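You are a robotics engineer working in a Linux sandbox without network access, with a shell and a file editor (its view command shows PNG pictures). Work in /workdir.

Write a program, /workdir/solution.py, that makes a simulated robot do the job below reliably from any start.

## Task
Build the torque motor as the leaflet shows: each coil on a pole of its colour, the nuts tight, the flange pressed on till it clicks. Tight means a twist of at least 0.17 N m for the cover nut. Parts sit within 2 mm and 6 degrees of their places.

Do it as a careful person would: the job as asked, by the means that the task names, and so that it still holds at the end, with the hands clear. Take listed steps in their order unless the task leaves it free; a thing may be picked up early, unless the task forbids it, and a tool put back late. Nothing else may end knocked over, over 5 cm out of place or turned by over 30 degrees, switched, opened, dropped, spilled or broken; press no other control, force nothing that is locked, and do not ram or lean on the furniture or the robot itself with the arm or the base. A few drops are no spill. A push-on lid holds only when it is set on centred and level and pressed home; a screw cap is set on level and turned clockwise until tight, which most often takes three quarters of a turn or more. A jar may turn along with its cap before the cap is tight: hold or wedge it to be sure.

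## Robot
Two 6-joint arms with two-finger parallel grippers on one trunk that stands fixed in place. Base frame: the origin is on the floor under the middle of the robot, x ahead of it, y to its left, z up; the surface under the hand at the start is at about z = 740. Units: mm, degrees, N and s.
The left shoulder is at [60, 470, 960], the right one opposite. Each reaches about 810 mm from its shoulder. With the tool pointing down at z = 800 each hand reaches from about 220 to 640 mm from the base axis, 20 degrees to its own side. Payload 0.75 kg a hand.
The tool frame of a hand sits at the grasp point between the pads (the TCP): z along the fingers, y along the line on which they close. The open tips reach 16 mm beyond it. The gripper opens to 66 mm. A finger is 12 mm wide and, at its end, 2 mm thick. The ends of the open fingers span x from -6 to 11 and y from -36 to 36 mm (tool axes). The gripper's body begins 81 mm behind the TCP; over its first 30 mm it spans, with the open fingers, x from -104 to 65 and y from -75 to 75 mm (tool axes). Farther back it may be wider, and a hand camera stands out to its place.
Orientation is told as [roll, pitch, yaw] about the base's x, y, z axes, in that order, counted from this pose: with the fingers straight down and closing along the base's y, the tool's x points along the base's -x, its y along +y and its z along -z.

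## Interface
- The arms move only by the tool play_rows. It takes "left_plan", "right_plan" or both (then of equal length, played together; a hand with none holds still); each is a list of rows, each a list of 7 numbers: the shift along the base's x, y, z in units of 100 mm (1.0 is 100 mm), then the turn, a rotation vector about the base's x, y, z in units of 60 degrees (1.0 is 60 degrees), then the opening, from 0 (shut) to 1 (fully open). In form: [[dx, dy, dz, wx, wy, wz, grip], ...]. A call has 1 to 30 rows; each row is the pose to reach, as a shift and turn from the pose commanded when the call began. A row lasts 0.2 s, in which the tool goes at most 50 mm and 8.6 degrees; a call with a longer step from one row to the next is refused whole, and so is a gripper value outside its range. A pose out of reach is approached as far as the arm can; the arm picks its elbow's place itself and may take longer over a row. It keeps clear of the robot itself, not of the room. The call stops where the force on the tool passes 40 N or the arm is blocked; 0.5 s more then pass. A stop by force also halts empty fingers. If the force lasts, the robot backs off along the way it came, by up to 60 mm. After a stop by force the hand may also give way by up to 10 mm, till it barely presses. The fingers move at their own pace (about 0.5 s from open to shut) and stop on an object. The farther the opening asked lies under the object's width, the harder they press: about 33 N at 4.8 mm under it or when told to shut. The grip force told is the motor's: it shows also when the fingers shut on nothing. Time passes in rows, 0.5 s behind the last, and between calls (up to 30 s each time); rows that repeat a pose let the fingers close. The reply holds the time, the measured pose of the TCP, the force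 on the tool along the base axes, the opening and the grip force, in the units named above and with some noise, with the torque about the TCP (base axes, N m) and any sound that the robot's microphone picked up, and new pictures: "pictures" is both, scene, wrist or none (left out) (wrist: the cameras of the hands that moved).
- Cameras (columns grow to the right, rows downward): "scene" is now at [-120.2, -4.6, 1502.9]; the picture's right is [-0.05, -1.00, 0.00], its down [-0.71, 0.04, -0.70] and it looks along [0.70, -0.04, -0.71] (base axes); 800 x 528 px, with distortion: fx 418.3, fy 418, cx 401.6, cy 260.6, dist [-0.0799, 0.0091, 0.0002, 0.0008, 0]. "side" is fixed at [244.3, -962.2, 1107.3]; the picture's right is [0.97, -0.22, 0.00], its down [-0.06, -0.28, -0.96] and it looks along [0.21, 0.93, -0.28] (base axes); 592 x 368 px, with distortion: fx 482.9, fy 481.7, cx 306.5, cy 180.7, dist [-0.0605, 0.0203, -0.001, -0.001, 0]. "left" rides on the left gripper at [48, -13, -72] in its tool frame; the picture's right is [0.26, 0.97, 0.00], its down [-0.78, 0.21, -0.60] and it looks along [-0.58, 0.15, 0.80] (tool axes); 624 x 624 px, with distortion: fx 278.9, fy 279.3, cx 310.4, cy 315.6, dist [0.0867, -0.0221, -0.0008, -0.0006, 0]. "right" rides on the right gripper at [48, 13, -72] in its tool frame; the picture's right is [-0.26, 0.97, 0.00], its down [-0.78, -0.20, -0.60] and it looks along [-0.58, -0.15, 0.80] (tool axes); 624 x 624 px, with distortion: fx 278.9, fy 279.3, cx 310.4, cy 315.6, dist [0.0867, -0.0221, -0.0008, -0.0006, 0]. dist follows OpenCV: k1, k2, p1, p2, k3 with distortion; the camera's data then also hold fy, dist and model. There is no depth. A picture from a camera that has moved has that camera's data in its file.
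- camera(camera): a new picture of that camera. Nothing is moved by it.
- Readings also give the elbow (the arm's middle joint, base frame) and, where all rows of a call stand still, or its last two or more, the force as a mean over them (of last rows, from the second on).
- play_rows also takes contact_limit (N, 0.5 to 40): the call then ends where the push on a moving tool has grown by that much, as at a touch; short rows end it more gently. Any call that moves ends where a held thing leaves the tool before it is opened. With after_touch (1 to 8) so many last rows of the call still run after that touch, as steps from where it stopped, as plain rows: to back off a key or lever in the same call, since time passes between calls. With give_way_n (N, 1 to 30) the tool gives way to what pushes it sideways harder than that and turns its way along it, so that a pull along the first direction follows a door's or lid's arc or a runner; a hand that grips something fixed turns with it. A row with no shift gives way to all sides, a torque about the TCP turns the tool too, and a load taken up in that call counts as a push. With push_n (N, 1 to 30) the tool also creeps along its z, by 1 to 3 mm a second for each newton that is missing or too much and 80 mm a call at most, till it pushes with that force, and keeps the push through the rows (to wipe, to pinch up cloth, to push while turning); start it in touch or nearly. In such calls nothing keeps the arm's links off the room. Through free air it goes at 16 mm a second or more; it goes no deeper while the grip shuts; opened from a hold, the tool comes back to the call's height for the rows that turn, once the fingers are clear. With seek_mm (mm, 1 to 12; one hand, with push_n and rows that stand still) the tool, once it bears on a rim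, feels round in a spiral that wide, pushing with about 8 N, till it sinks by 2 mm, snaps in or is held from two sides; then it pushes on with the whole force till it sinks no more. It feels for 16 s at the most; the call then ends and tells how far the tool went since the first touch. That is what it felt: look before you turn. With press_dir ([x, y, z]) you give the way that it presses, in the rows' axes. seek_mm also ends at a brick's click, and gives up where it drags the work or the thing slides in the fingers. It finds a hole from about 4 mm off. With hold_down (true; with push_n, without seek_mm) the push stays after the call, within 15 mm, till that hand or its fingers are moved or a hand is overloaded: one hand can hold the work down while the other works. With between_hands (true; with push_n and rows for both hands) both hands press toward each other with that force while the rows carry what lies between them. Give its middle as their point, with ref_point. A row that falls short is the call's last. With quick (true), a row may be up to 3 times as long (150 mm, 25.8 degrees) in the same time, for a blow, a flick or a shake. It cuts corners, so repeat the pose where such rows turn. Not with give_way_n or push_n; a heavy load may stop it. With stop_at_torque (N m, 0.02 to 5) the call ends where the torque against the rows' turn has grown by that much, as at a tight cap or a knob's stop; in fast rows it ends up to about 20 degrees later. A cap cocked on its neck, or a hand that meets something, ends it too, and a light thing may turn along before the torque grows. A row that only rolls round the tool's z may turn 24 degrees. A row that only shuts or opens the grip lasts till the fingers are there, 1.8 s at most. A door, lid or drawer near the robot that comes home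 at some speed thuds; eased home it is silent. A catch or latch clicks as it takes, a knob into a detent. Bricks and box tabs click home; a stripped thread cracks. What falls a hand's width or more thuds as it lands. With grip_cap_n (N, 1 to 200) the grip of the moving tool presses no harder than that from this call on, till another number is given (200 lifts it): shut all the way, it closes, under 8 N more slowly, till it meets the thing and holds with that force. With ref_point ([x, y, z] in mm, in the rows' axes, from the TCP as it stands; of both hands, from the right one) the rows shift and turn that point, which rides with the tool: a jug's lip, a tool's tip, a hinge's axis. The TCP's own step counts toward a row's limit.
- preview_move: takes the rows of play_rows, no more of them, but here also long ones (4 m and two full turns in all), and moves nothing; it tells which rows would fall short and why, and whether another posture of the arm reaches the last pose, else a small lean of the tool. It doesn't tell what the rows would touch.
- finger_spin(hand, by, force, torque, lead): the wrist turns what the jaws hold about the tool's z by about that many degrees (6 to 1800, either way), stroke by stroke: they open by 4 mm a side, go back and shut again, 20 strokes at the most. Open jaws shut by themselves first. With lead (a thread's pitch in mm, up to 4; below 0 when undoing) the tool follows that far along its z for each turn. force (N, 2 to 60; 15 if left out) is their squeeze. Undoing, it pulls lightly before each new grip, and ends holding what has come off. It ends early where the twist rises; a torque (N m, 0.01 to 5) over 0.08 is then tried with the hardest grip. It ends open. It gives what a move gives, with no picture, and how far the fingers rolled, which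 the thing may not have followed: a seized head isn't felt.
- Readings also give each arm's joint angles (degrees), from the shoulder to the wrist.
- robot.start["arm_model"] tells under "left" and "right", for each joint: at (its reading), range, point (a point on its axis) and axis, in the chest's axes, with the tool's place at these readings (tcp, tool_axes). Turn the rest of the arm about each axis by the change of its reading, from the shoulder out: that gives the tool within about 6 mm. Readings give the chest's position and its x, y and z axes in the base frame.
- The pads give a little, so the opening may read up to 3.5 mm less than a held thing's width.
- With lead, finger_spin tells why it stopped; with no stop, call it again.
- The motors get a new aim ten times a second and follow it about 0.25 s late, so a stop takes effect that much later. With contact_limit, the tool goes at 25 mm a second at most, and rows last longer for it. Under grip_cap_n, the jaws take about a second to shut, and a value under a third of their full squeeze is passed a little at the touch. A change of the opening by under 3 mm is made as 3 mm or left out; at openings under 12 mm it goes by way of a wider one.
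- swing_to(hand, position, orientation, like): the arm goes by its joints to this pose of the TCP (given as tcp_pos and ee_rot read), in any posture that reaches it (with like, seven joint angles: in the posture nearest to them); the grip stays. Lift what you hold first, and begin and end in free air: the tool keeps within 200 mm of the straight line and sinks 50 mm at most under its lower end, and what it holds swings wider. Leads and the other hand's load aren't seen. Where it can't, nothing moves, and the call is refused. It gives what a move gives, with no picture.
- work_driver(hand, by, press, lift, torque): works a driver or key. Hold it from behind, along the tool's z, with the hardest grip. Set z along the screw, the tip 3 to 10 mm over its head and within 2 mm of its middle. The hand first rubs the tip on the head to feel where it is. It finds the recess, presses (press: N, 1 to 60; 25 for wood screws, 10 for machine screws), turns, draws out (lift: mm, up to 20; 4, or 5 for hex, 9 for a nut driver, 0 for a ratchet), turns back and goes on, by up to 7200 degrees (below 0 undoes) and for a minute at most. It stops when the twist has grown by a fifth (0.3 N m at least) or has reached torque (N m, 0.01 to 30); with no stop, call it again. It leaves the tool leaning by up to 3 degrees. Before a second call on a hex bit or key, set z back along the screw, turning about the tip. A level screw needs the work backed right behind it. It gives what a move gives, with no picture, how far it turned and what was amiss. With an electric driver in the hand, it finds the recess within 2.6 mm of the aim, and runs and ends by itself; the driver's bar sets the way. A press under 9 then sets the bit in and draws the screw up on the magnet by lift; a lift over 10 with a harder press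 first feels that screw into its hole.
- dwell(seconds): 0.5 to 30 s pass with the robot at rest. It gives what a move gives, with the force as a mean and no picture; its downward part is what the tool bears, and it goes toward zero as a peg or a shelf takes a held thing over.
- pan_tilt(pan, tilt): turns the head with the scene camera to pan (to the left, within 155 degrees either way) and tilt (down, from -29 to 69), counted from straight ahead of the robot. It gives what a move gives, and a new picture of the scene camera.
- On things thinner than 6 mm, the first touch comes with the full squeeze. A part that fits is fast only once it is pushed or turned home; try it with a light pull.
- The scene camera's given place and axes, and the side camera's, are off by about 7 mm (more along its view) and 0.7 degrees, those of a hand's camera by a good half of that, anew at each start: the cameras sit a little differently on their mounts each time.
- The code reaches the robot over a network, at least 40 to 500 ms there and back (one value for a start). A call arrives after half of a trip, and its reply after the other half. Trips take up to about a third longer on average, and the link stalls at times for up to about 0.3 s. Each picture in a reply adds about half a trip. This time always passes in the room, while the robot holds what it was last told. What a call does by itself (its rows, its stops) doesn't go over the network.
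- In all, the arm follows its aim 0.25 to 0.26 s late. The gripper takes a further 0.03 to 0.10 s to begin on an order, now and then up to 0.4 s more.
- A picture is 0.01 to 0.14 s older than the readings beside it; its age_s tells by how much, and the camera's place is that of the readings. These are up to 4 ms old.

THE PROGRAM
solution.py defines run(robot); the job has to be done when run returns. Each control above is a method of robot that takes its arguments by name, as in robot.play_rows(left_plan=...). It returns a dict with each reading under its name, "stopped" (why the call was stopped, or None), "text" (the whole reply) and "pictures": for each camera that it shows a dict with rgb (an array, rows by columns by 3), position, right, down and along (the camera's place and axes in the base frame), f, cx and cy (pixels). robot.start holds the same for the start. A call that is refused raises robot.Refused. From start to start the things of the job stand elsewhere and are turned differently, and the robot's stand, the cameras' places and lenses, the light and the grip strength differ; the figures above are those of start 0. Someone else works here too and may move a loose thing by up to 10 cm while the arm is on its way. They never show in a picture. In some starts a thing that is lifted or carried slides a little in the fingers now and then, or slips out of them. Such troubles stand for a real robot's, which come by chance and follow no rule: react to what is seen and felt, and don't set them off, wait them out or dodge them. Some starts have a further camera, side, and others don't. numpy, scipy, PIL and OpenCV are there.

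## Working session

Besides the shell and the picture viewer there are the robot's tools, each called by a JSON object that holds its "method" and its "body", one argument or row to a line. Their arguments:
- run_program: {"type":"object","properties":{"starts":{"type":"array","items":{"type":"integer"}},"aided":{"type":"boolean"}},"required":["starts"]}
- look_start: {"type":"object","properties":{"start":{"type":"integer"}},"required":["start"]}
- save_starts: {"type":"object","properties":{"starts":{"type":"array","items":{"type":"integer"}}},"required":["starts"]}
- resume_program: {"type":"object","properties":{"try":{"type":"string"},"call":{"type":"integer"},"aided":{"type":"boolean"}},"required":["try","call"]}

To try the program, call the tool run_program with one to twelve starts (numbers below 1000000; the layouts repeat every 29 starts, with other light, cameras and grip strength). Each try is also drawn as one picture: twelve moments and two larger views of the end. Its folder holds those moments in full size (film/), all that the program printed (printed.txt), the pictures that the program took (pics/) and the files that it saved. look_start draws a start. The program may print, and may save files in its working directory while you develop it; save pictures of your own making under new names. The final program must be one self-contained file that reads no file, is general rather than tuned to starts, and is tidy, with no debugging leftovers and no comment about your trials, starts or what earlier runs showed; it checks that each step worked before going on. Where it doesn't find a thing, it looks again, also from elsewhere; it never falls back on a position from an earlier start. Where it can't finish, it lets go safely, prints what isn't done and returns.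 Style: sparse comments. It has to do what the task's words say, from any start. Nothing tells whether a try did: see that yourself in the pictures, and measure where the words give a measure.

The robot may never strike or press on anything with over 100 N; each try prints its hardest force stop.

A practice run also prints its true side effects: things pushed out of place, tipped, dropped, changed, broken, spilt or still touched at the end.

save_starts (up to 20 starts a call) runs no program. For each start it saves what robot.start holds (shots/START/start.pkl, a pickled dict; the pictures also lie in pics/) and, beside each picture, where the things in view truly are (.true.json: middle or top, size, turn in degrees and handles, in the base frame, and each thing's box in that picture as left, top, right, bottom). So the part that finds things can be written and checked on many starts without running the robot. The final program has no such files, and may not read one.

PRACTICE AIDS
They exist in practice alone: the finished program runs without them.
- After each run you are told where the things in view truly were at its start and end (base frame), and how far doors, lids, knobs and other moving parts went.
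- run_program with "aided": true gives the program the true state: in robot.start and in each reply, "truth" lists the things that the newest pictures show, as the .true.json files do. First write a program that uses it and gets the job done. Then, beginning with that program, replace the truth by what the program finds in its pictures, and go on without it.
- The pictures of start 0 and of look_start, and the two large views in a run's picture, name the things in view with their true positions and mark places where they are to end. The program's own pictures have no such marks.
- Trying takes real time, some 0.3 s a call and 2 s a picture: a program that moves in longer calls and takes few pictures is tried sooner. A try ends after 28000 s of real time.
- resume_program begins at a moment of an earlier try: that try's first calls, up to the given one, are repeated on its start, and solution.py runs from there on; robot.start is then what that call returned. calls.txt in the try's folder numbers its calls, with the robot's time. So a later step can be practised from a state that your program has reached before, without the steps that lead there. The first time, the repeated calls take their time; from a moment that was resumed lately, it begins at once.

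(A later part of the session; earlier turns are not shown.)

```bash
cd /workdir; ls; ls dev dev/src runs; cat dev/src/10_arm.py
```

```text
dev
pics
runs
shots
solution.py
start0
dev:
an1.py
an2.py
an3.py
an4.py
an5.py
an6.py
crop.py
explib.py
explib2.py
geo_finger.py
geo_finger2.py
geo_stator.py
kin.py
layouts.pkl
lib0.py
src
vis0.py

dev/src:
10_arm.py

runs:
003_start0
004_start0
005_start0
005_start3
006_start0
007_start0
008_start12
009_start12
"""Builds the torque motor: coils, bearing, rotor, cover, nuts and flange, in the leaflet's order."""
import itertools

import cv2
import numpy as np
from scipy.spatial.transform import Rotation

rad, deg, norm = np.radians, np.degrees, np.linalg.norm
EYE = np.eye(3)
UP = EYE[2]
DOWN = np.diag([-1.0, 1.0, -1.0])
TABLE = 740.0


class Trouble(Exception):
    """A step did not work out."""


def turn(v):
    return cv2.Rodrigues(np.array(v, float))[0]


def rotvec(R):
    return Rotation.from_matrix(R).as_rotvec()


def wrap(a, period=2 * np.pi):
    return (a + period / 2) % period - period / 2


def bearing_of(v):
    return np.arctan2(v[1], v[0])


def polar(r, a, z=0.0):
    return np.array([r * np.cos(a), r * np.sin(a), z])


def attitude(heading, lean=0.0):
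    """Tool axes with the hand camera facing `heading` and the fingers leaning that way."""
    return turn(UP * heading) @ turn([0, -lean, 0]) @ DOWN


def upright(axis):
    """The smallest turn that takes the vertical to `axis`."""
    v = np.cross(UP, axis)
    return turn(v / (norm(v) + 1e-12) * np.arctan2(norm(v), axis[2]))


# ---------------------------------------------------------------- arms

JOINTS = [0, 1, 3, 4, 5, 6]
FRICTION = rad([0.11, 1.18, 0.3, 0.08, 0.12, 0.15])
SCATTER = rad([0.08, 0.16, 0.25, 0.12, 0.2, 0.16])
SUBSETS = [np.array(s) for n in range(1, 7) for s in map(list, itertools.combinations(range(6), n))]
FULL_OPEN = 66.0


class Arm:
    """One arm, steered joint by joint so that friction, sag and encoder offsets are made up for."""

    def __init__(self, link, side):
        self.link, self.side = link, side
        model = link.reading['arm_model'][side]
        chest = np.array(link.reading['chest position'])
        self.zero = rad(np.array(model['at'])[JOINTS])
        self.limits = rad(np.array(model['range'])[JOINTS])
        self.points = np.array(model['point'])[JOINTS] + chest
        self.axes = np.array(model['axis'])[JOINTS]
        self.axes /= norm(self.axes, axis=1)[:, None]
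        self.home = (np.array(model['tcp']) + chest, Rotation.from_matrix(np.array(model['tool_axes']).T).as_matrix())
        self.shoulder = self.points[1]
        self.offsets = np.zeros(6)
        self.sag = np.zeros(6)
        self.grip = 1.0
        self.update()
        self.aim = self.q.copy()

    def forward(self, q):
        R, t, axes, points = EYE, np.zeros(3), [], []
        for a, p, angle in zip(self.axes, self.points, q - self.zero):
            axes.append(R @ a)
            points.append(R @ p + t)
            step = turn(a * angle)
            t, R = t + R @ (p - step @ p), R @ step
        P = R @ self.home[0] + t
        return P, R @ self.home[1], np.vstack([np.cross(axes, P - np.array(points)).T, np.array(axes).T])

    def inverse(self, P, R, q):
        """Joint readings at which the tool is truly at (P, R), or None."""
        q = q + self.offsets
        for _ in range(30):
            p, r, J = self.forward(q)
            e = np.r_[P - p, rotvec(R @ r.T)]
            if norm(e[:3]) < 0.01 and norm(e[3:]) < 1e-4:
                q = q - self.offsets
                inside = (q > self.limits[:, 0] + rad([3, 3, 14, 3, 3, 3])) & (q < self.limits[:, 1] - rad(3))
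                return q if inside.all() else None
            d = np.linalg.lstsq(J, e, rcond=None)[0]
            q = q + d / max(1.0, np.abs(d).max() / 0.4)
        return None

    def update(self):
        r, side = self.link.reading, self.side
        told = rad(np.array(r[side + '_joint angles'])[JOINTS])
        P, R, J = self.forward(told)
        seen = Rotation.from_euler('xyz', r[side + '_ee_rot'], degrees=True).as_matrix() @ DOWN
        e = np.r_[(r[side + '_tcp_pos'] - P) / 100, rotvec(seen @ R.T), np.zeros(6)]
        self.q = told + np.linalg.lstsq(np.vstack([J[:3] / 100, J[3:], np.eye(6)]), e, rcond=None)[0]
        self.P, self.R, self.J = self.forward(self.q + self.offsets)
        self.opening = r[side + '_opening']

    @property
    def heading(self):
        return bearing_of(np.cross(self.R[:, 1], UP))

    def outward(self, P):
        return bearing_of(P[:2] - self.shoulder[:2])

    def stretch(self, P, R):
        return norm(P - 200 * R[:, 2] - self.shoulder)

    def droop(self, q):
        lever = -self.forward(q)[2][2]
        return self.sag + rad([0, 0.0031, 0.001, 0, 0, 0]) * lever

    def resync(self):
        """Gives an absolute aim, as the aim is not known after a stop or a built-in skill."""
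        self.swing(self.q)

    def swing(self, q):
        aim = q - self.droop(q)
        P, R, _ = self.forward(aim)
        like = np.insert(deg(aim), 2, 0.0)
        angles = Rotation.from_matrix(R @ DOWN).as_euler('xyz', degrees=True)
        self.link.call('swing_to', hand=self.side, position=P.tolist(), orientation=angles.tolist(), like=like.tolist())
        self.aim = aim

    def play(self, aims, opening=None, **options):
        """Plays joint aims as rows. Returns why it stopped early, or None."""
        if opening is not None:
            self.grip = float(np.clip(opening / FULL_OPEN, 0, 1))
        steps, last = [], self.aim
        for aim in aims:
            a, b = self.forward(last), self.forward(aim)
            n = int(max(norm(b[0] - a[0]) / 44, deg(norm(rotvec(b[1] @ a[1].T))) / 7.6)) + 1
            steps += [last + (aim - last) * (k + 1) / n for k in range(n)]
            last = aim
        for i in range(0, len(steps), 30):
            P0, R0, _ = self.forward(self.aim)
            poses = [self.forward(s) for s in steps[i:i + 30]]
            rows = [[*((P - P0) / 100).tolist(), *(deg(rotvec(R @ R0.T)) / 60).tolist(), self.grip] for P, R, _ in poses]
            stopped = self.link.call('play_rows', **{self.side + '_plan': rows}, pictures='none', **options)['stopped']
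            self.aim = steps[i:i + 30][-1]
            if stopped:
                return stopped
        return None

    def follow(self, path, learn=True, lead=None, **options):
        """Runs through joint targets, each joint aimed ahead by its friction."""
        start, last, way, aims = self.q.copy(), self.q, np.zeros(6), []
        for q in path:
            way = np.where(np.abs(q - last) > rad(0.02), np.sign(q - last), 0) if lead is None else lead
            aims.append(q - self.droop(q) + way * FRICTION)
            last = q
        stopped = self.play(aims, **options)
        if learn and not stopped:
            miss = np.clip(self.q - last, -rad(1.5), rad(1.5))
            stuck = np.abs(self.q - start) < rad(0.04)
            self.sag += miss * np.where(way == 0, 0.1, np.where(stuck, 0.15, 0.35))
        return stopped

    def line(self, waypoints, speed=30.0):
        """Joint targets along straight lines through true poses, `speed` mm a row."""
        path, q, P0, R0 = [], self.q, self.P, self.R
        for P, R in waypoints:
            w = rotvec(R @ R0.T)
            spin = wrap(bearing_of(np.cross(R[:, 1], UP)) - self.outward(P)) \
                - wrap(bearing_of(np.cross(R0[:, 1], UP)) - self.outward(P0)) + wrap(self.outward(P) - self.outward(P0))
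            rest = rotvec(turn(-UP * spin) @ R @ R0.T)
            n = int(max(norm(P - P0) / speed, deg(max(abs(spin), norm(w))) / 7)) + 1
            for f in np.arange(1, n + 1) / n:
                q = self.inverse(P0 + (P - P0) * f, turn(UP * spin * f) @ turn(rest * f) @ R0, q)
                if q is None:
                    raise Trouble(f'the {self.side} arm cannot reach {np.round(P)}')
                path.append(q)
            P0, R0 = P, R
        return path

    def go(self, *waypoints, speed=30.0, **options):
        path = self.line(waypoints, speed)
        before = path[-2] if len(path) > 1 else self.q
        if norm(self.forward(path[-1])[0] - self.forward(before)[0]) > 12:
            path.insert(-1, 0.75 * path[-1] + 0.25 * before)
        return self.follow(path, **options)

    def rest(self, **options):
        """Aims at the middle of each joint's friction band, where nothing creeps."""
        return self.play([self.q - self.droop(self.q)], **options)

    def settle(self, P, R, tip=(0, 0, 0), side=0.3, height=1.0, tilt=0.6, spin=2.0, tries=16):
        """Nudges as few joints as needed until the tool point `tip` is where it is in the pose (P, R)."""
        weights = 1 / np.array([side, side, height, rad(tilt), rad(tilt), rad(spin)])
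        for attempt in range(tries + 1):
            lever = self.R @ tip
            e = weights * np.r_[P + R @ tip - self.P - lever, rotvec(R @ self.R.T)]
            if max(norm(e[:2]), abs(e[2]), norm(e[3:5]), abs(e[5])) < 1 + max(0, attempt - tries / 2) / tries * 2:
                return True
            if attempt == tries:
                return False
            J = np.vstack([self.J[:3] + np.cross(self.J[3:].T, lever).T, self.J[3:]]) * weights[:, None]
            options = []
            for s in SUBSETS:
                d = np.linalg.solve(J[:, s].T @ J[:, s], J[:, s].T @ e)
                risk = np.minimum((J[:, s] ** 2).sum(0) * SCATTER[s] ** 2, 2.0).sum()
                options.append((norm(e - J[:, s] @ d) ** 2 + 0.15 * risk, s, d))
            _, s, d = min(options, key=lambda o: o[0])
            step = np.zeros(6)
            step[s] = d
            if self.follow([self.q + step], lead=np.sign(step)):
                return False
```

```bash
cd /workdir; cat dev/explib2.py; cat dev/vis0.py; cat dev/geo_stator.py; cat dev/kin.py
```

```text
import pickle, time
np.set_printoptions(precision=2,suppress=True,linewidth=200)
class Link:
    def __init__(self, robot):
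        self.robot=robot; self.reading=dict(robot.start); self.arms=[]; self.log=[]; self.notes=[]
    def call(self,name,**kw):
        r=getattr(self.robot,name)(**kw); self.log.append((name,kw,r))
        self.reading.update({k:v for k,v in r.items() if k!='truth' or v})
        if 'left_tcp_pos' in r:
            for a in self.arms: a.update()
        return r
    def note(s,*a): s.notes.append((len(s.log)-1,)+a)
def run(robot):
    link=Link(robot); L,R=Arm(link,'left'),Arm(link,'right'); link.arms=[L,R]
    try: body(link,L,R)
    finally: pickle.dump((robot.start,link.log,link.notes),open('log.pkl','wb'))
import numpy as np, cv2
from kin import *
class View:
    def __init__(s,p):
        s.rgb=np.ascontiguousarray(p['rgb']); s.h,s.w=s.rgb.shape[:2]
        s.f=np.array([p['f'],p.get('fy',p['f'])]); s.c=np.array([p['cx'],p['cy']]); s.k=np.array(p.get('dist',np.zeros(5)),float)
        s.R=Rot.from_matrix(np.array([p['right'],p['down'],p['along']]).T).as_matrix(); s.t=np.array(p['position'],float)
        lab=cv2.cvtColor(s.rgb.astype(np.float32)/255,cv2.COLOR_RGB2Lab)
        s.lab=cv2.GaussianBlur(lab,(0,0),0.7)
    def px(s,X):
        x=X[...,:2]/np.maximum(X[...,2:],1e-3); k1,k2,p1,p2,k3=s.k
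        r2=np.minimum((x**2).sum(-1),3.0); a,b=x[...,0],x[...,1]; g=1+r2*(k1+r2*(k2+r2*k3))
        return np.stack([a*g+2*p1*a*b+p2*(r2+2*a*a),b*g+p1*(r2+2*b*b)+2*p2*a*b],-1)*s.f+s.c
    def ray(s,u):
        u=np.atleast_2d(np.array(u,float)); x=(u-s.c)/s.f
        for _ in range(12):
            x=x+(u-s.px(np.c_[x,np.ones(len(x))]))/s.f
        return np.c_[x,np.ones(len(x))]
def samples(cyls,edges,cam):
    """edges: (cyl index, kind) ; returns params for points"""
    out=[]
    for e,(i,kind,n) in enumerate(edges):
        x,y,r,z0,z1=cyls[i]
        if kind in('top','bot'):
            a=(np.arange(n)+.5)*2*np.pi/n
            out+= [(e,i,t,1.0 if kind=='top' else 0.0,0) for t in a]
        else:
            d=cam[:2]-[x,y]; D=np.hypot(*d)
            if D<r*1.2: continue
            for sg in(-1,1):
                t=np.arctan2(d[1],d[0])+sg*np.arccos(r/D)
                out+=[(e,i,t,h,1) for h in (np.arange(n)+1)/(n+1)]
    return np.array(out)
def points(cyls,S):
    C=np.array(cyls)[S[:,1].astype(int)]; a=S[:,2]; u=np.c_[np.cos(a),np.sin(a),0*a]
    P=np.c_[C[:,0],C[:,1],C[:,3]+S[:,3]*(C[:,4]-C[:,3])]+u*C[:,2:3]
    T=np.where(S[:,4:5]>0,[0,0,1.],np.c_[-u[:,1],u[:,0],0*a])
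    return P,T,u
def hidden(P,cam,cyls,eps=0.15):
    C=np.array(cyls,float); C=C[C[:,4]-C[:,3]>0.3]; d=cam-P
    o=P[:,None,:2]-C[None,:,:2]; A=(d[:,:2]**2).sum(1)[:,None]+1e-9; B=(o*d[:,None,:2]).sum(2); Cc=(o**2).sum(2)-(C[:,2]-eps)**2
    D=B*B-A*Cc; q=np.sqrt(np.maximum(D,0)); t0=(-B-q)/A; t1=(-B+q)/A
    dz=np.where(np.abs(d[:,2:])<1e-6,1e-6,d[:,2:]); za=(C[:,3]+eps-P[:,2:])/dz; zb=(C[:,4]-eps-P[:,2:])/dz
    lo=np.maximum(np.maximum(t0,np.minimum(za,zb)),0); hi=np.minimum(np.minimum(t1,np.maximum(za,zb)),1)
    return ((D>0)&(hi>lo)).any(1)
def find_edges(v,u,n,L,sig=None):
    s=np.arange(-L-1,L+1.01,0.5); t=np.c_[-n[:,1],n[:,0]]
    prof=0
    for o in(-1,0,1):
        g=(u+o*t)[:,None,:]+s[None,:,None]*n[:,None,:]
        prof=prof+cv2.remap(v.lab,g[...,0].astype(np.float32),g[...,1].astype(np.float32),cv2.INTER_CUBIC,borderMode=cv2.BORDER_REPLICATE)/3
    d=np.linalg.norm(prof[:,2:]-prof[:,:-2],axis=2); s=s[1:-1]
    pk=(d[:,1:-1]>=d[:,:-2])&(d[:,1:-1]>d[:,2:])
    sc=np.where(pk,np.sqrt(d[:,1:-1])*np.exp(-0.5*(s[1:-1]/(sig or L))**2),0)
    k=sc.argmax(1)+1; i=np.arange(len(u)); a,b,c=d[i,k-1],d[i,k],d[i,k+1]
    off=s[k]+0.5*np.clip(0.5*(a-c)/np.minimum(a-2*b+c,-1e-6),-1,1)
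    return off,np.where(sc.max(1)>0,b,0)
import pickle,sys; sys.path.insert(0,'dev')
from vis0 import *
from scipy.optimize import least_squares
np.set_printoptions(precision=2,suppress=True,linewidth=200)
start,log,CMD=pickle.load(open('runs/004_start0/log.pkl','rb'))
pics=[(r,r['pictures']['right']) for n,k,r in log if r['pictures']]
names=['Rb','zb','Rp','rd','rp','zp','r1','z1','r2','z2','Rs','rs','zs','rt','zt','a0','a1','a2','d1','d2']
p0=np.array([82,14,46,19.5,8,38,9,41.4,6,62,72,5,57,3,73.,0,0,0,0,0])
def model(p):
    Rb,zb,Rp,rd,rp,zp,r1,z1,r2,z2,Rs,rs,zs,rt,zt=p[:15]
    cy=[(0,0,Rb,0,zb)]; ed=[(0,'top',120),(0,'bot',120)]
    for k in range(6):
        a=k*np.pi/3; x,y=Rp*np.cos(a),Rp*np.sin(a)
        cy+=[(x,y,rd,zb,zb+.01),(x,y,rp,zb,zp)]; ed+=[(len(cy)-2,'top',36),(len(cy)-1,'top',16),(len(cy)-1,'side',4)]
    cy+=[(0,0,r1,zb,z1),(0,0,r2,z1,z2)]; ed+=[(len(cy)-2,'top',20),(len(cy)-2,'side',6),(len(cy)-1,'top',16),(len(cy)-1,'side',4)]
    for k in range(3):
        a=np.pi/2+k*2*np.pi/3+p[15+k]/72; RR=Rs+[0,p[18],p[19]][k]; x,y=RR*np.cos(a),RR*np.sin(a)
        cy+=[(x,y,rs,zb,zs),(x,y,rt,zs,zt)]; ed+=[(len(cy)-2,'top',12),(len(cy)-2,'side',8),(len(cy)-1,'top',8),(len(cy)-1,'side',3)]
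    return cy,ed
Ro=ex([0,0,np.radians(-96)]); to=np.array([466,-78,740.])
V=[View(p) for r,p in pics]
def fmask(v):
    med=np.median([cv2.cvtColor(w.rgb,cv2.COLOR_RGB2GRAY) for w in V],0); mx=np.percentile([cv2.cvtColor(w.rgb,cv2.COLOR_RGB2GRAY) for w in V],90,0)
    return cv2.dilate((mx<62).astype(np.uint8),np.ones((9,9)))>0
FM=fmask(V[0])
def coarse(v,R,t):
    a=v.lab[...,1]; b=v.lab[...,2]
    maps=[(a>30)&(b>10)&(b<a*1.1),(b>45)&(np.abs(a)<20),(b<-15)]
    maps=[cv2.GaussianBlur(m.astype(np.float32),(0,0),3) for m in maps]
    best=[]
    P=[];K=[]
    for k in range(6):
        for an in np.arange(12)*np.pi/6:
            P.append([46*np.cos(k*np.pi/3)+14*np.cos(an),46*np.sin(k*np.pi/3)+14*np.sin(an),14]); K.append([0,1,2][k%3])
    P=np.array(P);K=np.array(K); M=np.array(maps)
    for dz in(-12,-6,0,6):
      for rx in np.arange(-9,9.1,1):
        for ry in np.arange(-9,9.1,1):
            D=ex(np.radians([rx,ry,0])); u=np.round(v.px((P@R.T+t+[0,0,dz])@D.T)).astype(int)
            ok=(u>=0).all(1)&(u<624).all(1)
            best.append((M[K[ok],u[ok,1],u[ok,0]].sum(),rx,ry,dz))
    b=max(best); D=ex(np.radians([b[1],b[2],0]))
    return D@R,D@(t+[0,0,b[3]]),b
def draw(v,R,t,cy,ed,sc=2):
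    cam=-R.T@t; S=samples(cy,[(i,k,n*2) for i,k,n in ed],cam); P,T,_=points(cy,S); u=v.px(P[~hidden(P,cam,cy)]@R.T+t)
    im=cv2.resize(v.rgb[...,::-1],None,fx=sc,fy=sc,interpolation=cv2.INTER_CUBIC)
    for x in u: cv2.circle(im,tuple(np.round((x+.5)*sc-.5).astype(int).tolist()),1,(255,0,255),-1)
    return im
def match(v,R,t,cy,ed,L):
    cam=-R.T@t; S=samples(cy,ed,cam); P,T,_=points(cy,S); ok=~hidden(P,cam,cy)
    u=v.px(P@R.T+t); tt=v.px((P+T*.1)@R.T+t)-u; n=np.c_[tt[:,1],-tt[:,0]]; n/=np.linalg.norm(n,axis=1)[:,None]+1e-9
    ui=np.clip(np.round(u).astype(int),0,623); ok&=(u>4).all(1)&(u<619).all(1)&~FM[ui[:,1],ui[:,0]]
    S,u,n=S[ok],u[ok],n[ok]; off,g=find_edges(v,u,n,L); ok=g>3
    return S[ok],(u+n*off[:,None])[ok],n[ok]
if __name__=='__main__':
    poses=[]
    for v in V:
        R=v.R.T@Ro; t=v.R.T@(to-v.t); R,t,b=coarse(v,R,t); poses.append([R,t])
    p=p0.copy()
    for L in(8,7,6,5,4,3,3,2,2):
        cy,ed=model(p); M=[match(v,R,t,cy,ed,L) for v,(R,t) in zip(V,poses)]
        def res(x,i,cy):
            S,u,n=M[i]; R,t=poses[i]; P,_,_=points(cy,S)
            return ((V[i].px(P@(ex(x[:3]/100)@R).T+t+x[3:])-u)*n).sum(1)
        # joint Gauss-Newton
        for it in range(6):
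            N=len(p)+6*len(V); H=np.zeros((N,N)); g=np.zeros(N); cy,ed=model(p); cys=[model(p+np.eye(len(p))[k]*.01)[0] for k in range(len(p))]; allr=[]
            for i in range(len(V)):
                r=res(np.zeros(6),i,cy); allr.append(r)
                J=np.array([(res(np.zeros(6),i,c)-r)/.01 for c in cys]+[(res(np.eye(6)[k]*.01,i,cy)-r)/.01 for k in range(6)]).T
                w=1/(1+(r/(L/5))**2)**2; ix=np.r_[np.arange(len(p)),len(p)+6*i+np.arange(6)]
                H[np.ix_(ix,ix)]+=J.T@(J*w[:,None]); g[ix]+=J.T@(w*r)
            H+=np.eye(N)*.05; H[0,0]+=1e8
            if L>6: H[:len(p),:len(p)]+=np.eye(len(p))*300
            d=-np.linalg.solve(H,g); p+=d[:len(p)]
            for i in range(len(V)):
                x=d[len(p)+6*i:][:6]; poses[i]=[ex(x[:3]/100)@poses[i][0],poses[i][1]+x[3:]]
        print(L,np.median(np.abs(np.concatenate(allr))).round(3),dict(zip(names,p.round(2).tolist())))
    print([round(float(np.median(np.abs(r))),2) for r in allr])
    pickle.dump((p,poses),open('/tmp/stator.pkl','wb'))
    cv2.imwrite('/tmp/c.png',draw(V[3],*poses[3],*model(p))[560:920,500:])

    cv2.imwrite('/tmp/c.png',np.vstack([draw(V[i],*poses[i],*model(p))[500:1000] for i in (3,6)]))
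    for (r,pp),v,(R,t) in zip(pics,V,poses):
        Rc=Ro@R.T; tc=to-Rc@t
        print(np.array(r['right_joint angles'])[J6],'dpos',tc-v.t,'drot',np.degrees(rv(Rc@v.R.T)))
import numpy as np
from scipy.spatial.transform import Rotation as Rot
DOWN = np.diag([-1.0, 1.0, -1.0])
def rpy(r, p, y):
    return Rot.from_euler('xyz', [r, p, y], degrees=True).as_matrix() @ DOWN
def rv(R): return Rot.from_matrix(R).as_rotvec()
def ex(v): return Rot.from_rotvec(v).as_matrix()
J6=[0,1,3,4,5,6]
class Kin:
    def __init__(s,start,side):
        m=start['arm_model'][side]
        C=np.array(start['chest axes']).T; o=np.array(start['chest position'])
        C=np.eye(3); o=np.array([0,0,960.])
        s.at=np.radians(np.array(m['at'])[J6]); s.lim=np.radians(np.array(m['range'])[J6])
        s.pt=np.array(m['point'])[J6]@C.T+o; s.ax=np.array(m['axis'])[J6]@C.T
        s.ax/=np.linalg.norm(s.ax,axis=1)[:,None]
        s.P=C@np.array(m['tcp'])+o; s.R=Rot.from_matrix(C@np.array(m['tool_axes']).T).as_matrix()
    def fk(s,q):
        R=np.eye(3); t=np.zeros(3); ax=[];pt=[]
        for i in range(6):
            ax.append(R@s.ax[i]); pt.append(R@s.pt[i]+t)
            Ri=ex(s.ax[i]*(q[i]-s.at[i])); t=t+R@(s.pt[i]-Ri@s.pt[i]); R=R@Ri
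        P=R@s.P+t; ax=np.array(ax)
        return P,R@s.R,np.vstack([np.cross(ax,P-np.array(pt)).T,ax.T])
    def ik(s,P,R,q):
        q=np.array(q,float)
        for _ in range(40):
            p,r,J=s.fk(q); e=np.r_[P-p,rv(R@r.T)]
            if np.abs(e*[1,1,1,200,200,200]).max()<1e-3: break
            d=np.linalg.solve(J,e); q+=d/max(1,np.abs(d).max()/0.3)
        return q
```

View /workdir/start0/pics/000_scene.png

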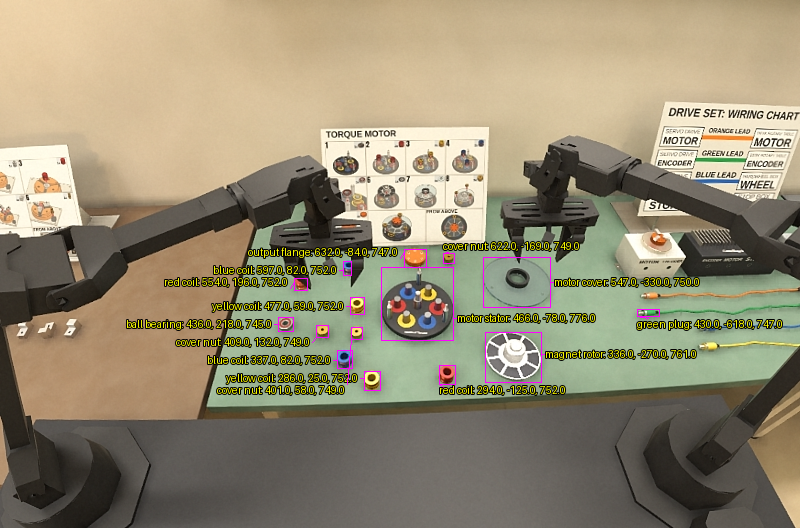

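```bash
cd /workdir; cat dev/an2.py | head -60; python dev/an2.py 2>&1 | tail -20; cat dev/geo_finger2.py; sed -n '/^def body/,$p' solution.py
```

```text
import pickle,sys; sys.path.insert(0,'dev')
from vis0 import *
from scipy.optimize import least_squares
np.set_printoptions(precision=2,suppress=True,linewidth=200)
start,log,CMD=pickle.load(open('runs/004_start0/log.pkl','rb'))
p,poses=pickle.load(open('/tmp/stator.pkl','rb'))
K=Kin(start,'right')
D=[];prev=None
pi=0
for n,k,r in log:
    q=np.radians(np.array(r['right_joint angles'])[J6]); Pm=np.array(r['right_tcp_pos']); Rm=rpy(*r['right_ee_rot'])
    if r['pictures']:
        v=View(r['pictures']['right']); R,t=poses[pi]; pi+=1
        t=(t+R@[0,0,-2.05])*46/46.16
        J=K.fk(q)[2]; D.append((q,np.sign(q-prev),v,R,t,J,Pm,Rm))
    prev=q
print('nominal mount',np.array([d[7].T@(d[2].t-d[6]) for d in D]).mean(0),np.array([d[7].T@(d[2].t-d[6]) for d in D]).std(0))
def res(x,flex,back):
    out=[]
    Ro=ex([0,0,np.radians(-96+x[14])]); to=np.array([466+x[12],-78+x[13],740.])
    for q,sg,v,R,t,J,Pm,Rm in D:
        dq=np.radians(x[:6]).copy()
        if flex:
            dq[1]+=np.radians(x[15])*(-J[2,1]/500); dq[2]+=np.radians(x[16])*(-J[2,2]/300); dq[4]+=np.radians(x[17])*(-J[2,4]/100); dq[3]+=np.radians(x[18])*(-J[2,3]/100)
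        if back: dq+=np.radians(x[19:25])*sg
        e=J@dq; Rt=ex(e[3:]); tc=Pm+e[:3]+Rt@(v.t-Pm+Rm@x[6:9]); Rc=Rt@v.R@ex(np.radians(x[9:12]))
        Rv=Ro@R.T; tv=to-Rv@t
        pt=v.R.T@(Pm-v.t)*1.3
        out.append(np.r_[(tv+Rv@pt)-(tc+Rc@pt),np.degrees(rv(Rv@Rc.T))*3])
    return np.array(out)
for flex,back in((0,0),(1,0),(0,1),(1,1)):
    s=least_squares(lambda x:np.r_[res(x,flex,back).ravel(),x*.1,x[12:15]],np.zeros(25))
    r=res(s.x,flex,back); print(flex,back,'rms',r.std(0)/[1,1,1,3,3,3]); print('  q',s.x[:6],'cam',s.x[6:12],'obj',s.x[12:15],'flex',s.x[15:19],'back',s.x[19:])
nominal mount [ 49.18  12.49 -72.35] [0.6  0.84 0.3 ]
0 0 rms [0.28 0.32 0.61 0.11 0.08 0.05]
  q [ 0.45  0.6  -1.03 -1.84  1.52  1.34] cam [ 1.16  2.13 -1.88  0.03 -1.33  2.07] obj [-1.65 -1.53 -0.49] flex [0. 0. 0. 0.] back [0. 0. 0. 0. 0. 0.]
1 0 rms [0.27 0.3  0.43 0.1  0.08 0.04]
  q [ 0.45  2.1  -2.18 -1.9   1.54  2.21] cam [ 1.46  1.44 -2.66  0.06 -0.75  1.3 ] obj [-0.92 -0.83 -0.39] flex [-1.25  0.94 -0.07 -0.12] back [0. 0. 0. 0. 0. 0.]
0 1 rms [0.27 0.31 0.58 0.11 0.07 0.05]
  q [ 0.46  0.66 -1.12 -1.86  1.54  1.42] cam [ 1.19  2.08 -2.07  0.03 -1.31  2.05] obj [-1.5  -1.38 -0.52] flex [ 0.  0. -0.  0.] back [-0.01 -0.01  0.04 -0.01  0.02  0.  ]
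1 1 rms [0.25 0.29 0.44 0.1  0.08 0.04]
  q [ 0.45  1.98 -2.23 -1.91  1.55  2.52] cam [ 1.54  1.18 -2.72  0.06 -0.58  1.09] obj [-0.87 -0.78 -0.41] flex [-1.12  0.96 -0.08 -0.14] back [-0.01  0.01  0.03 -0.01  0.01  0.01]
import pickle,sys; sys.path.insert(0,'dev')
from vis0 import *
from scipy.optimize import least_squares
np.set_printoptions(precision=2,suppress=True,linewidth=200)
ST=[pickle.load(open(f'shots/{s}/start.pkl','rb')) for s in range(29)]
def nominal(side):
    s=1 if side=='left' else -1
    R=Rot.from_matrix(np.array([[0.256*s,0.9667,0],[-0.7758,0.2055*s,-0.5966],[-0.5767,0.1528*s,0.8025]]).T).as_matrix()
    return R,np.array([48.3,-12.8*s,-72.5])
L0=np.array([[[7.3,1.5,16.5],[19.6,22.4,-37.7]],[[7.3,.5,16.4],[-2.1,.3,16]],[[-2.1,.3,16],[-26.5,6.7,-53]]])
TT=[np.linspace(.04,.75,24),np.linspace(.2,.8,8),np.linspace(.04,.9,24)]
def pts(Ln,op):
    P=[];T=[];I=[]
    for sg in(-1,1):
        for k,(l,tt) in enumerate(zip(Ln,TT)):
            l=(l+[0,op/2,0])*[1,sg,1]; P.append(l[0]+tt[:,None]*(l[1]-l[0])); T.append(np.tile((l[1]-l[0])*sg*(-1 if k==0 else 1)/np.linalg.norm(l[1]-l[0]),(len(tt),1)))
    return np.vstack(P),np.vstack(T)
def proj(v,side,x,P):
    R,t=nominal(side); return v.px((P-t-x[:3])@(R@ex(x[3:]/100)))
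D=[]
for st in ST:
    for side in('left','right'):
        v=View(st['pictures'][side]); P,T=pts(L0,66.1); R,t=nominal(side)
        u=proj(v,side,np.zeros(6),P); tt=proj(v,side,np.zeros(6),P+T*.1)-u; n=np.c_[tt[:,1],-tt[:,0]]; n/=np.linalg.norm(n,axis=1)[:,None]
        g=np.stack(np.meshgrid(*[np.arange(-10,10.1,1)]*3),-1).reshape(-1,1,3)
        U=v.px((P-t-g)@R).astype(np.float32); Lg=np.clip(cv2.GaussianBlur(v.lab[...,0],(0,0),1.5),0,45)
        a=cv2.remap(Lg,(U+3*n).astype(np.float32),None,cv2.INTER_LINEAR,borderMode=cv2.BORDER_REPLICATE); b=cv2.remap(Lg,(U-3*n).astype(np.float32),None,cv2.INTER_LINEAR,borderMode=cv2.BORDER_REPLICATE)
        sc=(a-b).mean(1); 
        if not D: print(sc.min(),sc.max())
        k=np.abs(sc).argmax(); D.append([v,side,np.r_[g[k,0],0,0,0],66.1])
Ln=L0.copy()
for L in(6,4,3,2):
    M=[]
    for v,side,x,op in D:
        P,T=pts(Ln,op); u=proj(v,side,x,P); tt=proj(v,side,x,P+T*.1)-u; n=np.c_[tt[:,1],-tt[:,0]]; n/=np.linalg.norm(n,axis=1)[:,None]
        off,g=find_edges(v,u,n,L); M.append((u+n*off[:,None],n,(g>5)&(u>3).all(1)&(u<620).all(1)))
    for it in range(5):
        N=18+6*len(D); H=np.zeros((N,N)); G=np.zeros(N); allr=[]
        PP=[pts(Ln+.01*np.eye(18)[k].reshape(3,2,3),66.1)[0] for k in range(18)]; P=pts(Ln,66.1)[0]
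        for i,((v,side,x,op),(u,n,ok)) in enumerate(zip(D,M)):
            f=lambda x,P:((proj(v,side,x,P)-u)*n).sum(1)[ok]
            r=f(x,P); allr.append(r); J=np.array([(f(x,p)-r)/.01 for p in PP]+[(f(x+np.eye(6)[k]*.01,P)-r)/.01 for k in range(6)]).T
            w=1/(1+(r/(L/4))**2)**2/.3**2; ix=np.r_[np.arange(18),18+6*i+np.arange(6)]
            H[np.ix_(ix,ix)]+=J.T@(J*w[:,None]); G[ix]+=J.T@(w*r)
            pr=1/np.array([2.5,2.5,2.5,.7,.7,.7])**2; H[ix[18:],ix[18:]]+=pr; G[ix[18:]]+=pr*x
        H[:18,:18]+=np.eye(18)/4; G[:18]+=(Ln-L0).ravel()/4
        d=-np.linalg.solve(H,G); Ln+=d[:18].reshape(3,2,3)
        for i in range(len(D)): D[i][2]=D[i][2]+d[18+6*i:][:6]
    print(L,np.median(np.abs(np.concatenate(allr))))
print(Ln.round(2).tolist()); X=np.array([d[2] for d in D]); print(X[:8]); print(X.mean(0),X.std(0),np.abs(X).max(0)); print(np.array([np.median(np.abs(r)) for r in allr]))
print([r.round(1) for r in allr[:1]])
def body(link,L,R):
    for A in(L,R):
        q=A.q.copy(); A.resync(); print('resync',deg(A.q-q))
    def show(A,P,Rr,tag): print(tag,'err',A.P-P,deg(rotvec(A.R@Rr.T)),'sag',deg(A.sag))
    def truth(A,n):
        tr=link.call('camera',camera=A.side)['truth']
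        return np.array(min([t['centre'] for t in tr if t['name']==n],key=lambda c:norm(np.array(c)[:2]-A.shoulder[:2])))
    def look(A,n,views,h):
        c=np.array(min([t['centre'] for t in link.robot.start['truth'] if t['name']==n],key=lambda c:norm(np.array(c)[:2]-A.shoulder[:2])))
        o=A.outward(c); A.go((A.P*[1,1,0]+[0,0,880],A.R),(np.r_[c[:2],860]-polar(20,o),attitude(o))); c=truth(A,n)
        for yaw,lean,dz in views:
            P=np.r_[c[:2],740+h+dz]; Rr=attitude(o+rad(yaw),rad(lean))
            try: A.go((P,Rr))
            except Trouble as e: print(e); continue
            show(A,P,Rr,'go'); k=len(link.log); ok=A.settle(P,Rr); show(A,P,Rr,f'settle {ok} {len(link.log)-k}'); A.rest(); show(A,P,Rr,'rest')
            link.call('camera',camera=A.side); link.note('look',A.side,n,c)
    L.go((np.array([330,330,900.]),attitude(0)))
    look(R,'magnet rotor',[(0,0,30),(0,0,0),(60,0,0),(-60,0,0),(0,25,0),(0,-20,0),(0,40,10)],68)
    look(R,'motor cover',[(0,0,30),(0,0,0),(60,0,0),(-60,0,0),(0,25,10),(0,40,20),(0,10,0)],45)
    R.go((R.P*[1,1,0]+[0,0,900],R.R),(np.array([330,-330,950.]),attitude(0)))
    for n,h in(('ball bearing',35),('cover nut',43),('red coil',48),('blue coil',48),('yellow coil',48),('output flange',40)):
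        look(L,n,[(0,0,20),(0,0,0),(60,0,0),(0,25,0),(0,-20,0),(0,40,10)],h)
```

```bash
cd /workdir; python -c "
import pickle
L=pickle.load(open('dev/layouts.pkl','rb'))
for t in L[0]: print(t)
st=pickle.load(open('shots/0/start.pkl','rb'))
print(st.keys()); print(st['arm_model']['right'])
"; cat runs/009_start12/printed.txt | head -30
```

```text
{'name': 'motor stator', 'centre': [466.0, -78.0, 776.0], 'size': [164.0, 164.0, 73.0], 'yaw': -96.0, 'tilt': 0, 'foot_top_z': [740.0, 813.0], 'box': [273, 191, 354, 249]}
{'name': 'red coil', 'centre': [294.0, -125.0, 752.0], 'size': [30.0, 30.0, 24.0], 'yaw': 9.0, 'tilt': 0, 'foot_top_z': [740.0, 764.0], 'box': [221, 236, 238, 254]}
{'name': 'yellow coil', 'centre': [286.0, 25.0, 752.0], 'size': [30.0, 30.0, 24.0], 'yaw': 116.0, 'tilt': 0, 'foot_top_z': [740.0, 764.0], 'box': [214, 210, 229, 225]}
{'name': 'blue coil', 'centre': [597.0, 82.0, 752.0], 'size': [30.0, 30.0, 24.0], 'yaw': -95.0, 'tilt': 0, 'foot_top_z': [740.0, 764.0], 'box': [344, 193, 357, 207]}
{'name': 'red coil', 'centre': [554.0, 196.0, 752.0], 'size': [30.0, 30.0, 24.0], 'yaw': -66.0, 'tilt': 0, 'foot_top_z': [740.0, 764.0], 'box': [316, 182, 328, 194]}
{'name': 'yellow coil', 'centre': [477.0, 59.0, 752.0], 'size': [30.0, 30.0, 24.0], 'yaw': 175.0, 'tilt': 0, 'foot_top_z': [740.0, 764.0], 'box': [298, 200, 311, 213]}
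{'name': 'blue coil', 'centre': [337.0, 82.0, 752.0], 'size': [30.0, 30.0, 24.0], 'yaw': -31.0, 'tilt': 0, 'foot_top_z': [740.0, 764.0], 'box': [236, 200, 249, 214]}
{'name': 'ball bearing', 'centre': [436.0, 218.0, 745.0], 'size': [32.0, 32.0, 10.0], 'yaw': 1.0, 'tilt': 0, 'foot_top_z': [740.0, 750.0], 'box': [269, 187, 281, 194]}
{'name': 'magnet rotor', 'centre': [336.0, -270.0, 761.0], 'size': [116.0, 116.0, 43.0], 'yaw': -173.0, 'tilt': 0, 'foot_top_z': [740.0, 783.0], 'box': [226, 257, 300, 303]}
{'name': 'motor cover', 'centre': [547.0, -330.0, 750.0], 'size': [164.0, 164.0, 20.0], 'yaw': -102.0, 'tilt': 0, 'foot_top_z': [740.0, 760.0], 'box': [349, 262, 455, 316]}
{'name': 'output flange', 'centre': [632.0, -84.0, 747.0], 'size': [54.0, 54.0, 15.0], 'yaw': -3.0, 'tilt': 0, 'foot_top_z': [740.0, 755.0], 'box': [379, 217, 405, 232]}
{'name': 'cover nut', 'centre': [401.0, 58.0, 749.0], 'size': [25.0, 25.0, 19.0], 'yaw': -72.0, 'tilt': 0, 'foot_top_z': [740.0, 759.0], 'box': [266, 204, 277, 215]}
{'name': 'cover nut', 'centre': [622.0, -169.0, 749.0], 'size': [25.0, 25.0, 19.0], 'yaw': -144.0, 'tilt': 0, 'foot_top_z': [740.0, 759.0], 'box': [398, 232, 411, 245]}
{'name': 'cover nut', 'centre': [409.0, 132.0, 749.0], 'size': [25.0, 25.0, 19.0], 'yaw': 145.0, 'tilt': 0, 'foot_top_z': [740.0, 759.0], 'box': [265, 194, 275, 204]}
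dict_keys(['stopped', 'text', 'time_s', 'left_tcp_pos', 'left_ee_rot', 'left_force', 'left_ft_torque', 'left_opening', 'left_grip_force', 'left_joint angles', 'left_elbow', 'right_tcp_pos', 'right_ee_rot', 'right_force', 'right_ft_torque', 'right_opening', 'right_grip_force', 'right_joint angles', 'right_elbow', 'chest position', 'chest axes', 'head pan, tilt', 'pictures', 'arm_model'])
{'at': [31.04, 4.9, 0.0, 95.92, 0.05, 79.74, 30.89], 'range': [[-175.0, 175.0], [-104.0, 70.0], [0.0, 0.0], [2.0, 178.0], [-175.0, 175.0], [-105.0, 126.0], [-175.0, 175.0]], 'point': [[60.0, -470.0, -48.1], [60.0, -470.0, 0.0], [60.0, -470.0, 0.0], [132.8, -426.2, 293.8], [301.1, -324.9, 256.3], [385.3, -274.3, 237.5], [384.4, -274.7, 132.7]], 'axis': [[0.0, 0.0, 1.0], [-0.5156, 0.8568, 0.0], [0.0, 0.0, 0.0], [-0.5156, 0.8568, 0.0], [0.8416, 0.5065, -0.1878], [-0.5155, 0.8569, 0.0008], [-0.0087, -0.0043, -1.0]], 'slides': [False, False, False, False, False, False, False], 'tcp': [383.6, -275.1, 37.8], 'tool_axes': [[-1.0, -0.0016, 0.008], [-0.0017, 1.0, -0.0043], [-0.0079, -0.0043, -1.0]]}
resync [ 0.03  0.01 -0.04 -0.04 -0.05 -0.03]
resync [-0.   -0.01  0.01 -0.   -0.05 -0.  ]
go err [-1.86 -1.   -2.72] [-0.27  0.46  0.06] sag [ 0.07 -0.08  0.2   0.01 -0.19  0.07]
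settle True 14 err [-0.4   0.18 -0.7 ] [-0.2   0.2  -0.21] sag [ 0.01 -0.12  0.1   0.02 -0.09 -0.08]
rest err [-0.81 -0.43 -2.47] [-0.45  0.45 -0.22] sag [ 0.01 -0.12  0.1   0.02 -0.09 -0.08]
go err [-1.72 -0.8  -2.16] [-0.29  0.4  -0.13] sag [ 0.02 -0.02  0.13 -0.01 -0.06  0.01]
settle True 14 err [-0.02  0.06  0.32] [-0.09 -0.21 -0.12] sag [ 0.05 -0.13  0.07  0.01 -0.03  0.12]
rest err [-0.31 -0.22  0.01] [-0.16 -0.1  -0.23] sag [ 0.05 -0.13  0.07  0.01 -0.03  0.12]
go err [1.11 1.34 1.39] [ 0.02 -0.14 -0.01] sag [ 0.06 -0.13 -0.04  0.01  0.06  0.19]
settle True 9 err [0.09 0.17 0.48] [-0.04 -0.25  0.05] sag [ 0.06 -0.14 -0.05 -0.06  0.03  0.1 ]
rest err [0.19 0.15 0.49] [-0.07 -0.27  0.07] sag [ 0.06 -0.14 -0.05 -0.06  0.03  0.1 ]
go err [-0.4   0.68  0.63] [0.02 0.01 0.27] sag [ 0.07 -0.15 -0.05 -0.06  0.07  0.04]
settle True 4 err [-0.1   0.17  0.63] [0.04 0.02 0.11] sag [ 0.06 -0.15 -0.05  0.14  0.07 -0.23]
rest err [-0.09 -0.1   0.71] [0.02 0.02 0.1 ] sag [ 0.06 -0.15 -0.05  0.14  0.07 -0.23]
go err [0.82 0.2  3.1 ] [-0.1  -0.5   0.02] sag [ 0.13 -0.36 -0.04 -0.39  0.14  0.29]
settle False 16 err [0.92 0.01 2.07] [ 0.12 -0.54 -0.7 ] sag [ 0.13 -0.41 -0.   -0.38  0.14  0.63]
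rest err [ 1.3  -0.08  2.59] [ 0.   -0.72 -0.52] sag [ 0.13 -0.41 -0.   -0.38  0.14  0.63]
go err [-2.13 -1.04 -4.49] [0.45 0.35 0.18] sag [ 0.11 -0.3   0.22 -0.23 -0.16  0.37]
settle True 9 err [-0.1  -0.13  0.41] [-0.02  0.2  -0.25] sag [ 0.07 -0.2   0.18 -0.05 -0.08 -0.04]
rest err [ 0.09 -0.03  0.37] [-0.01  0.19 -0.25] sag [ 0.07 -0.2   0.18 -0.05 -0.08 -0.04]
go err [ 0.88  0.2  -1.54] [-0.41  0.61 -0.04] sag [ 0.07 -0.1  -0.02 -0.03  0.28 -0.05]
settle False 16 err [1.3  0.1  1.72] [ 0.18 -0.44  0.01] sag [-0.04 -0.24 -0.06 -0.02 -0.01 -0.22]
rest err [1.32 0.48 1.92] [ 0.2  -0.54  0.08] sag [-0.04 -0.24 -0.06 -0.02 -0.01 -0.22]
go err [-2.01  0.01 -0.91] [-0.16  0.24 -0.03] sag [ 0.01 -0.29  0.29 -0.03 -0.16 -0.06]
settle True 8 err [ 0.08  0.19 -0.  ] [-0.01  0.06  0.08] sag [ 0.05 -0.1  -0.19 -0.02 -0.06 -0.08]
rest err [-1.25 -0.   -3.29] [0.01 0.37 0.07] sag [ 0.05 -0.1  -0.19 -0.02 -0.06 -0.08]
go err [-0.07 -0.19 -0.49] [-0.05  0.22 -0.08] sag [ 0.05  0.02 -0.41 -0.01  0.11 -0.05]
settle True 0 err [-0.07 -0.19 -0.49] [-0.05  0.22 -0.08] sag [ 0.05  0.02 -0.41 -0.01  0.11 -0.05]
rest err [-1.95 -0.99 -4.9 ] [-0.04  0.64 -0.03] sag [ 0.05  0.02 -0.41 -0.01  0.11 -0.05]
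go err [-0.31 -0.42  0.9 ] [ 0.19 -0.05 -0.17] sag [ 0.04 -0.11 -0.2   0.01  0.   -0.03]
```

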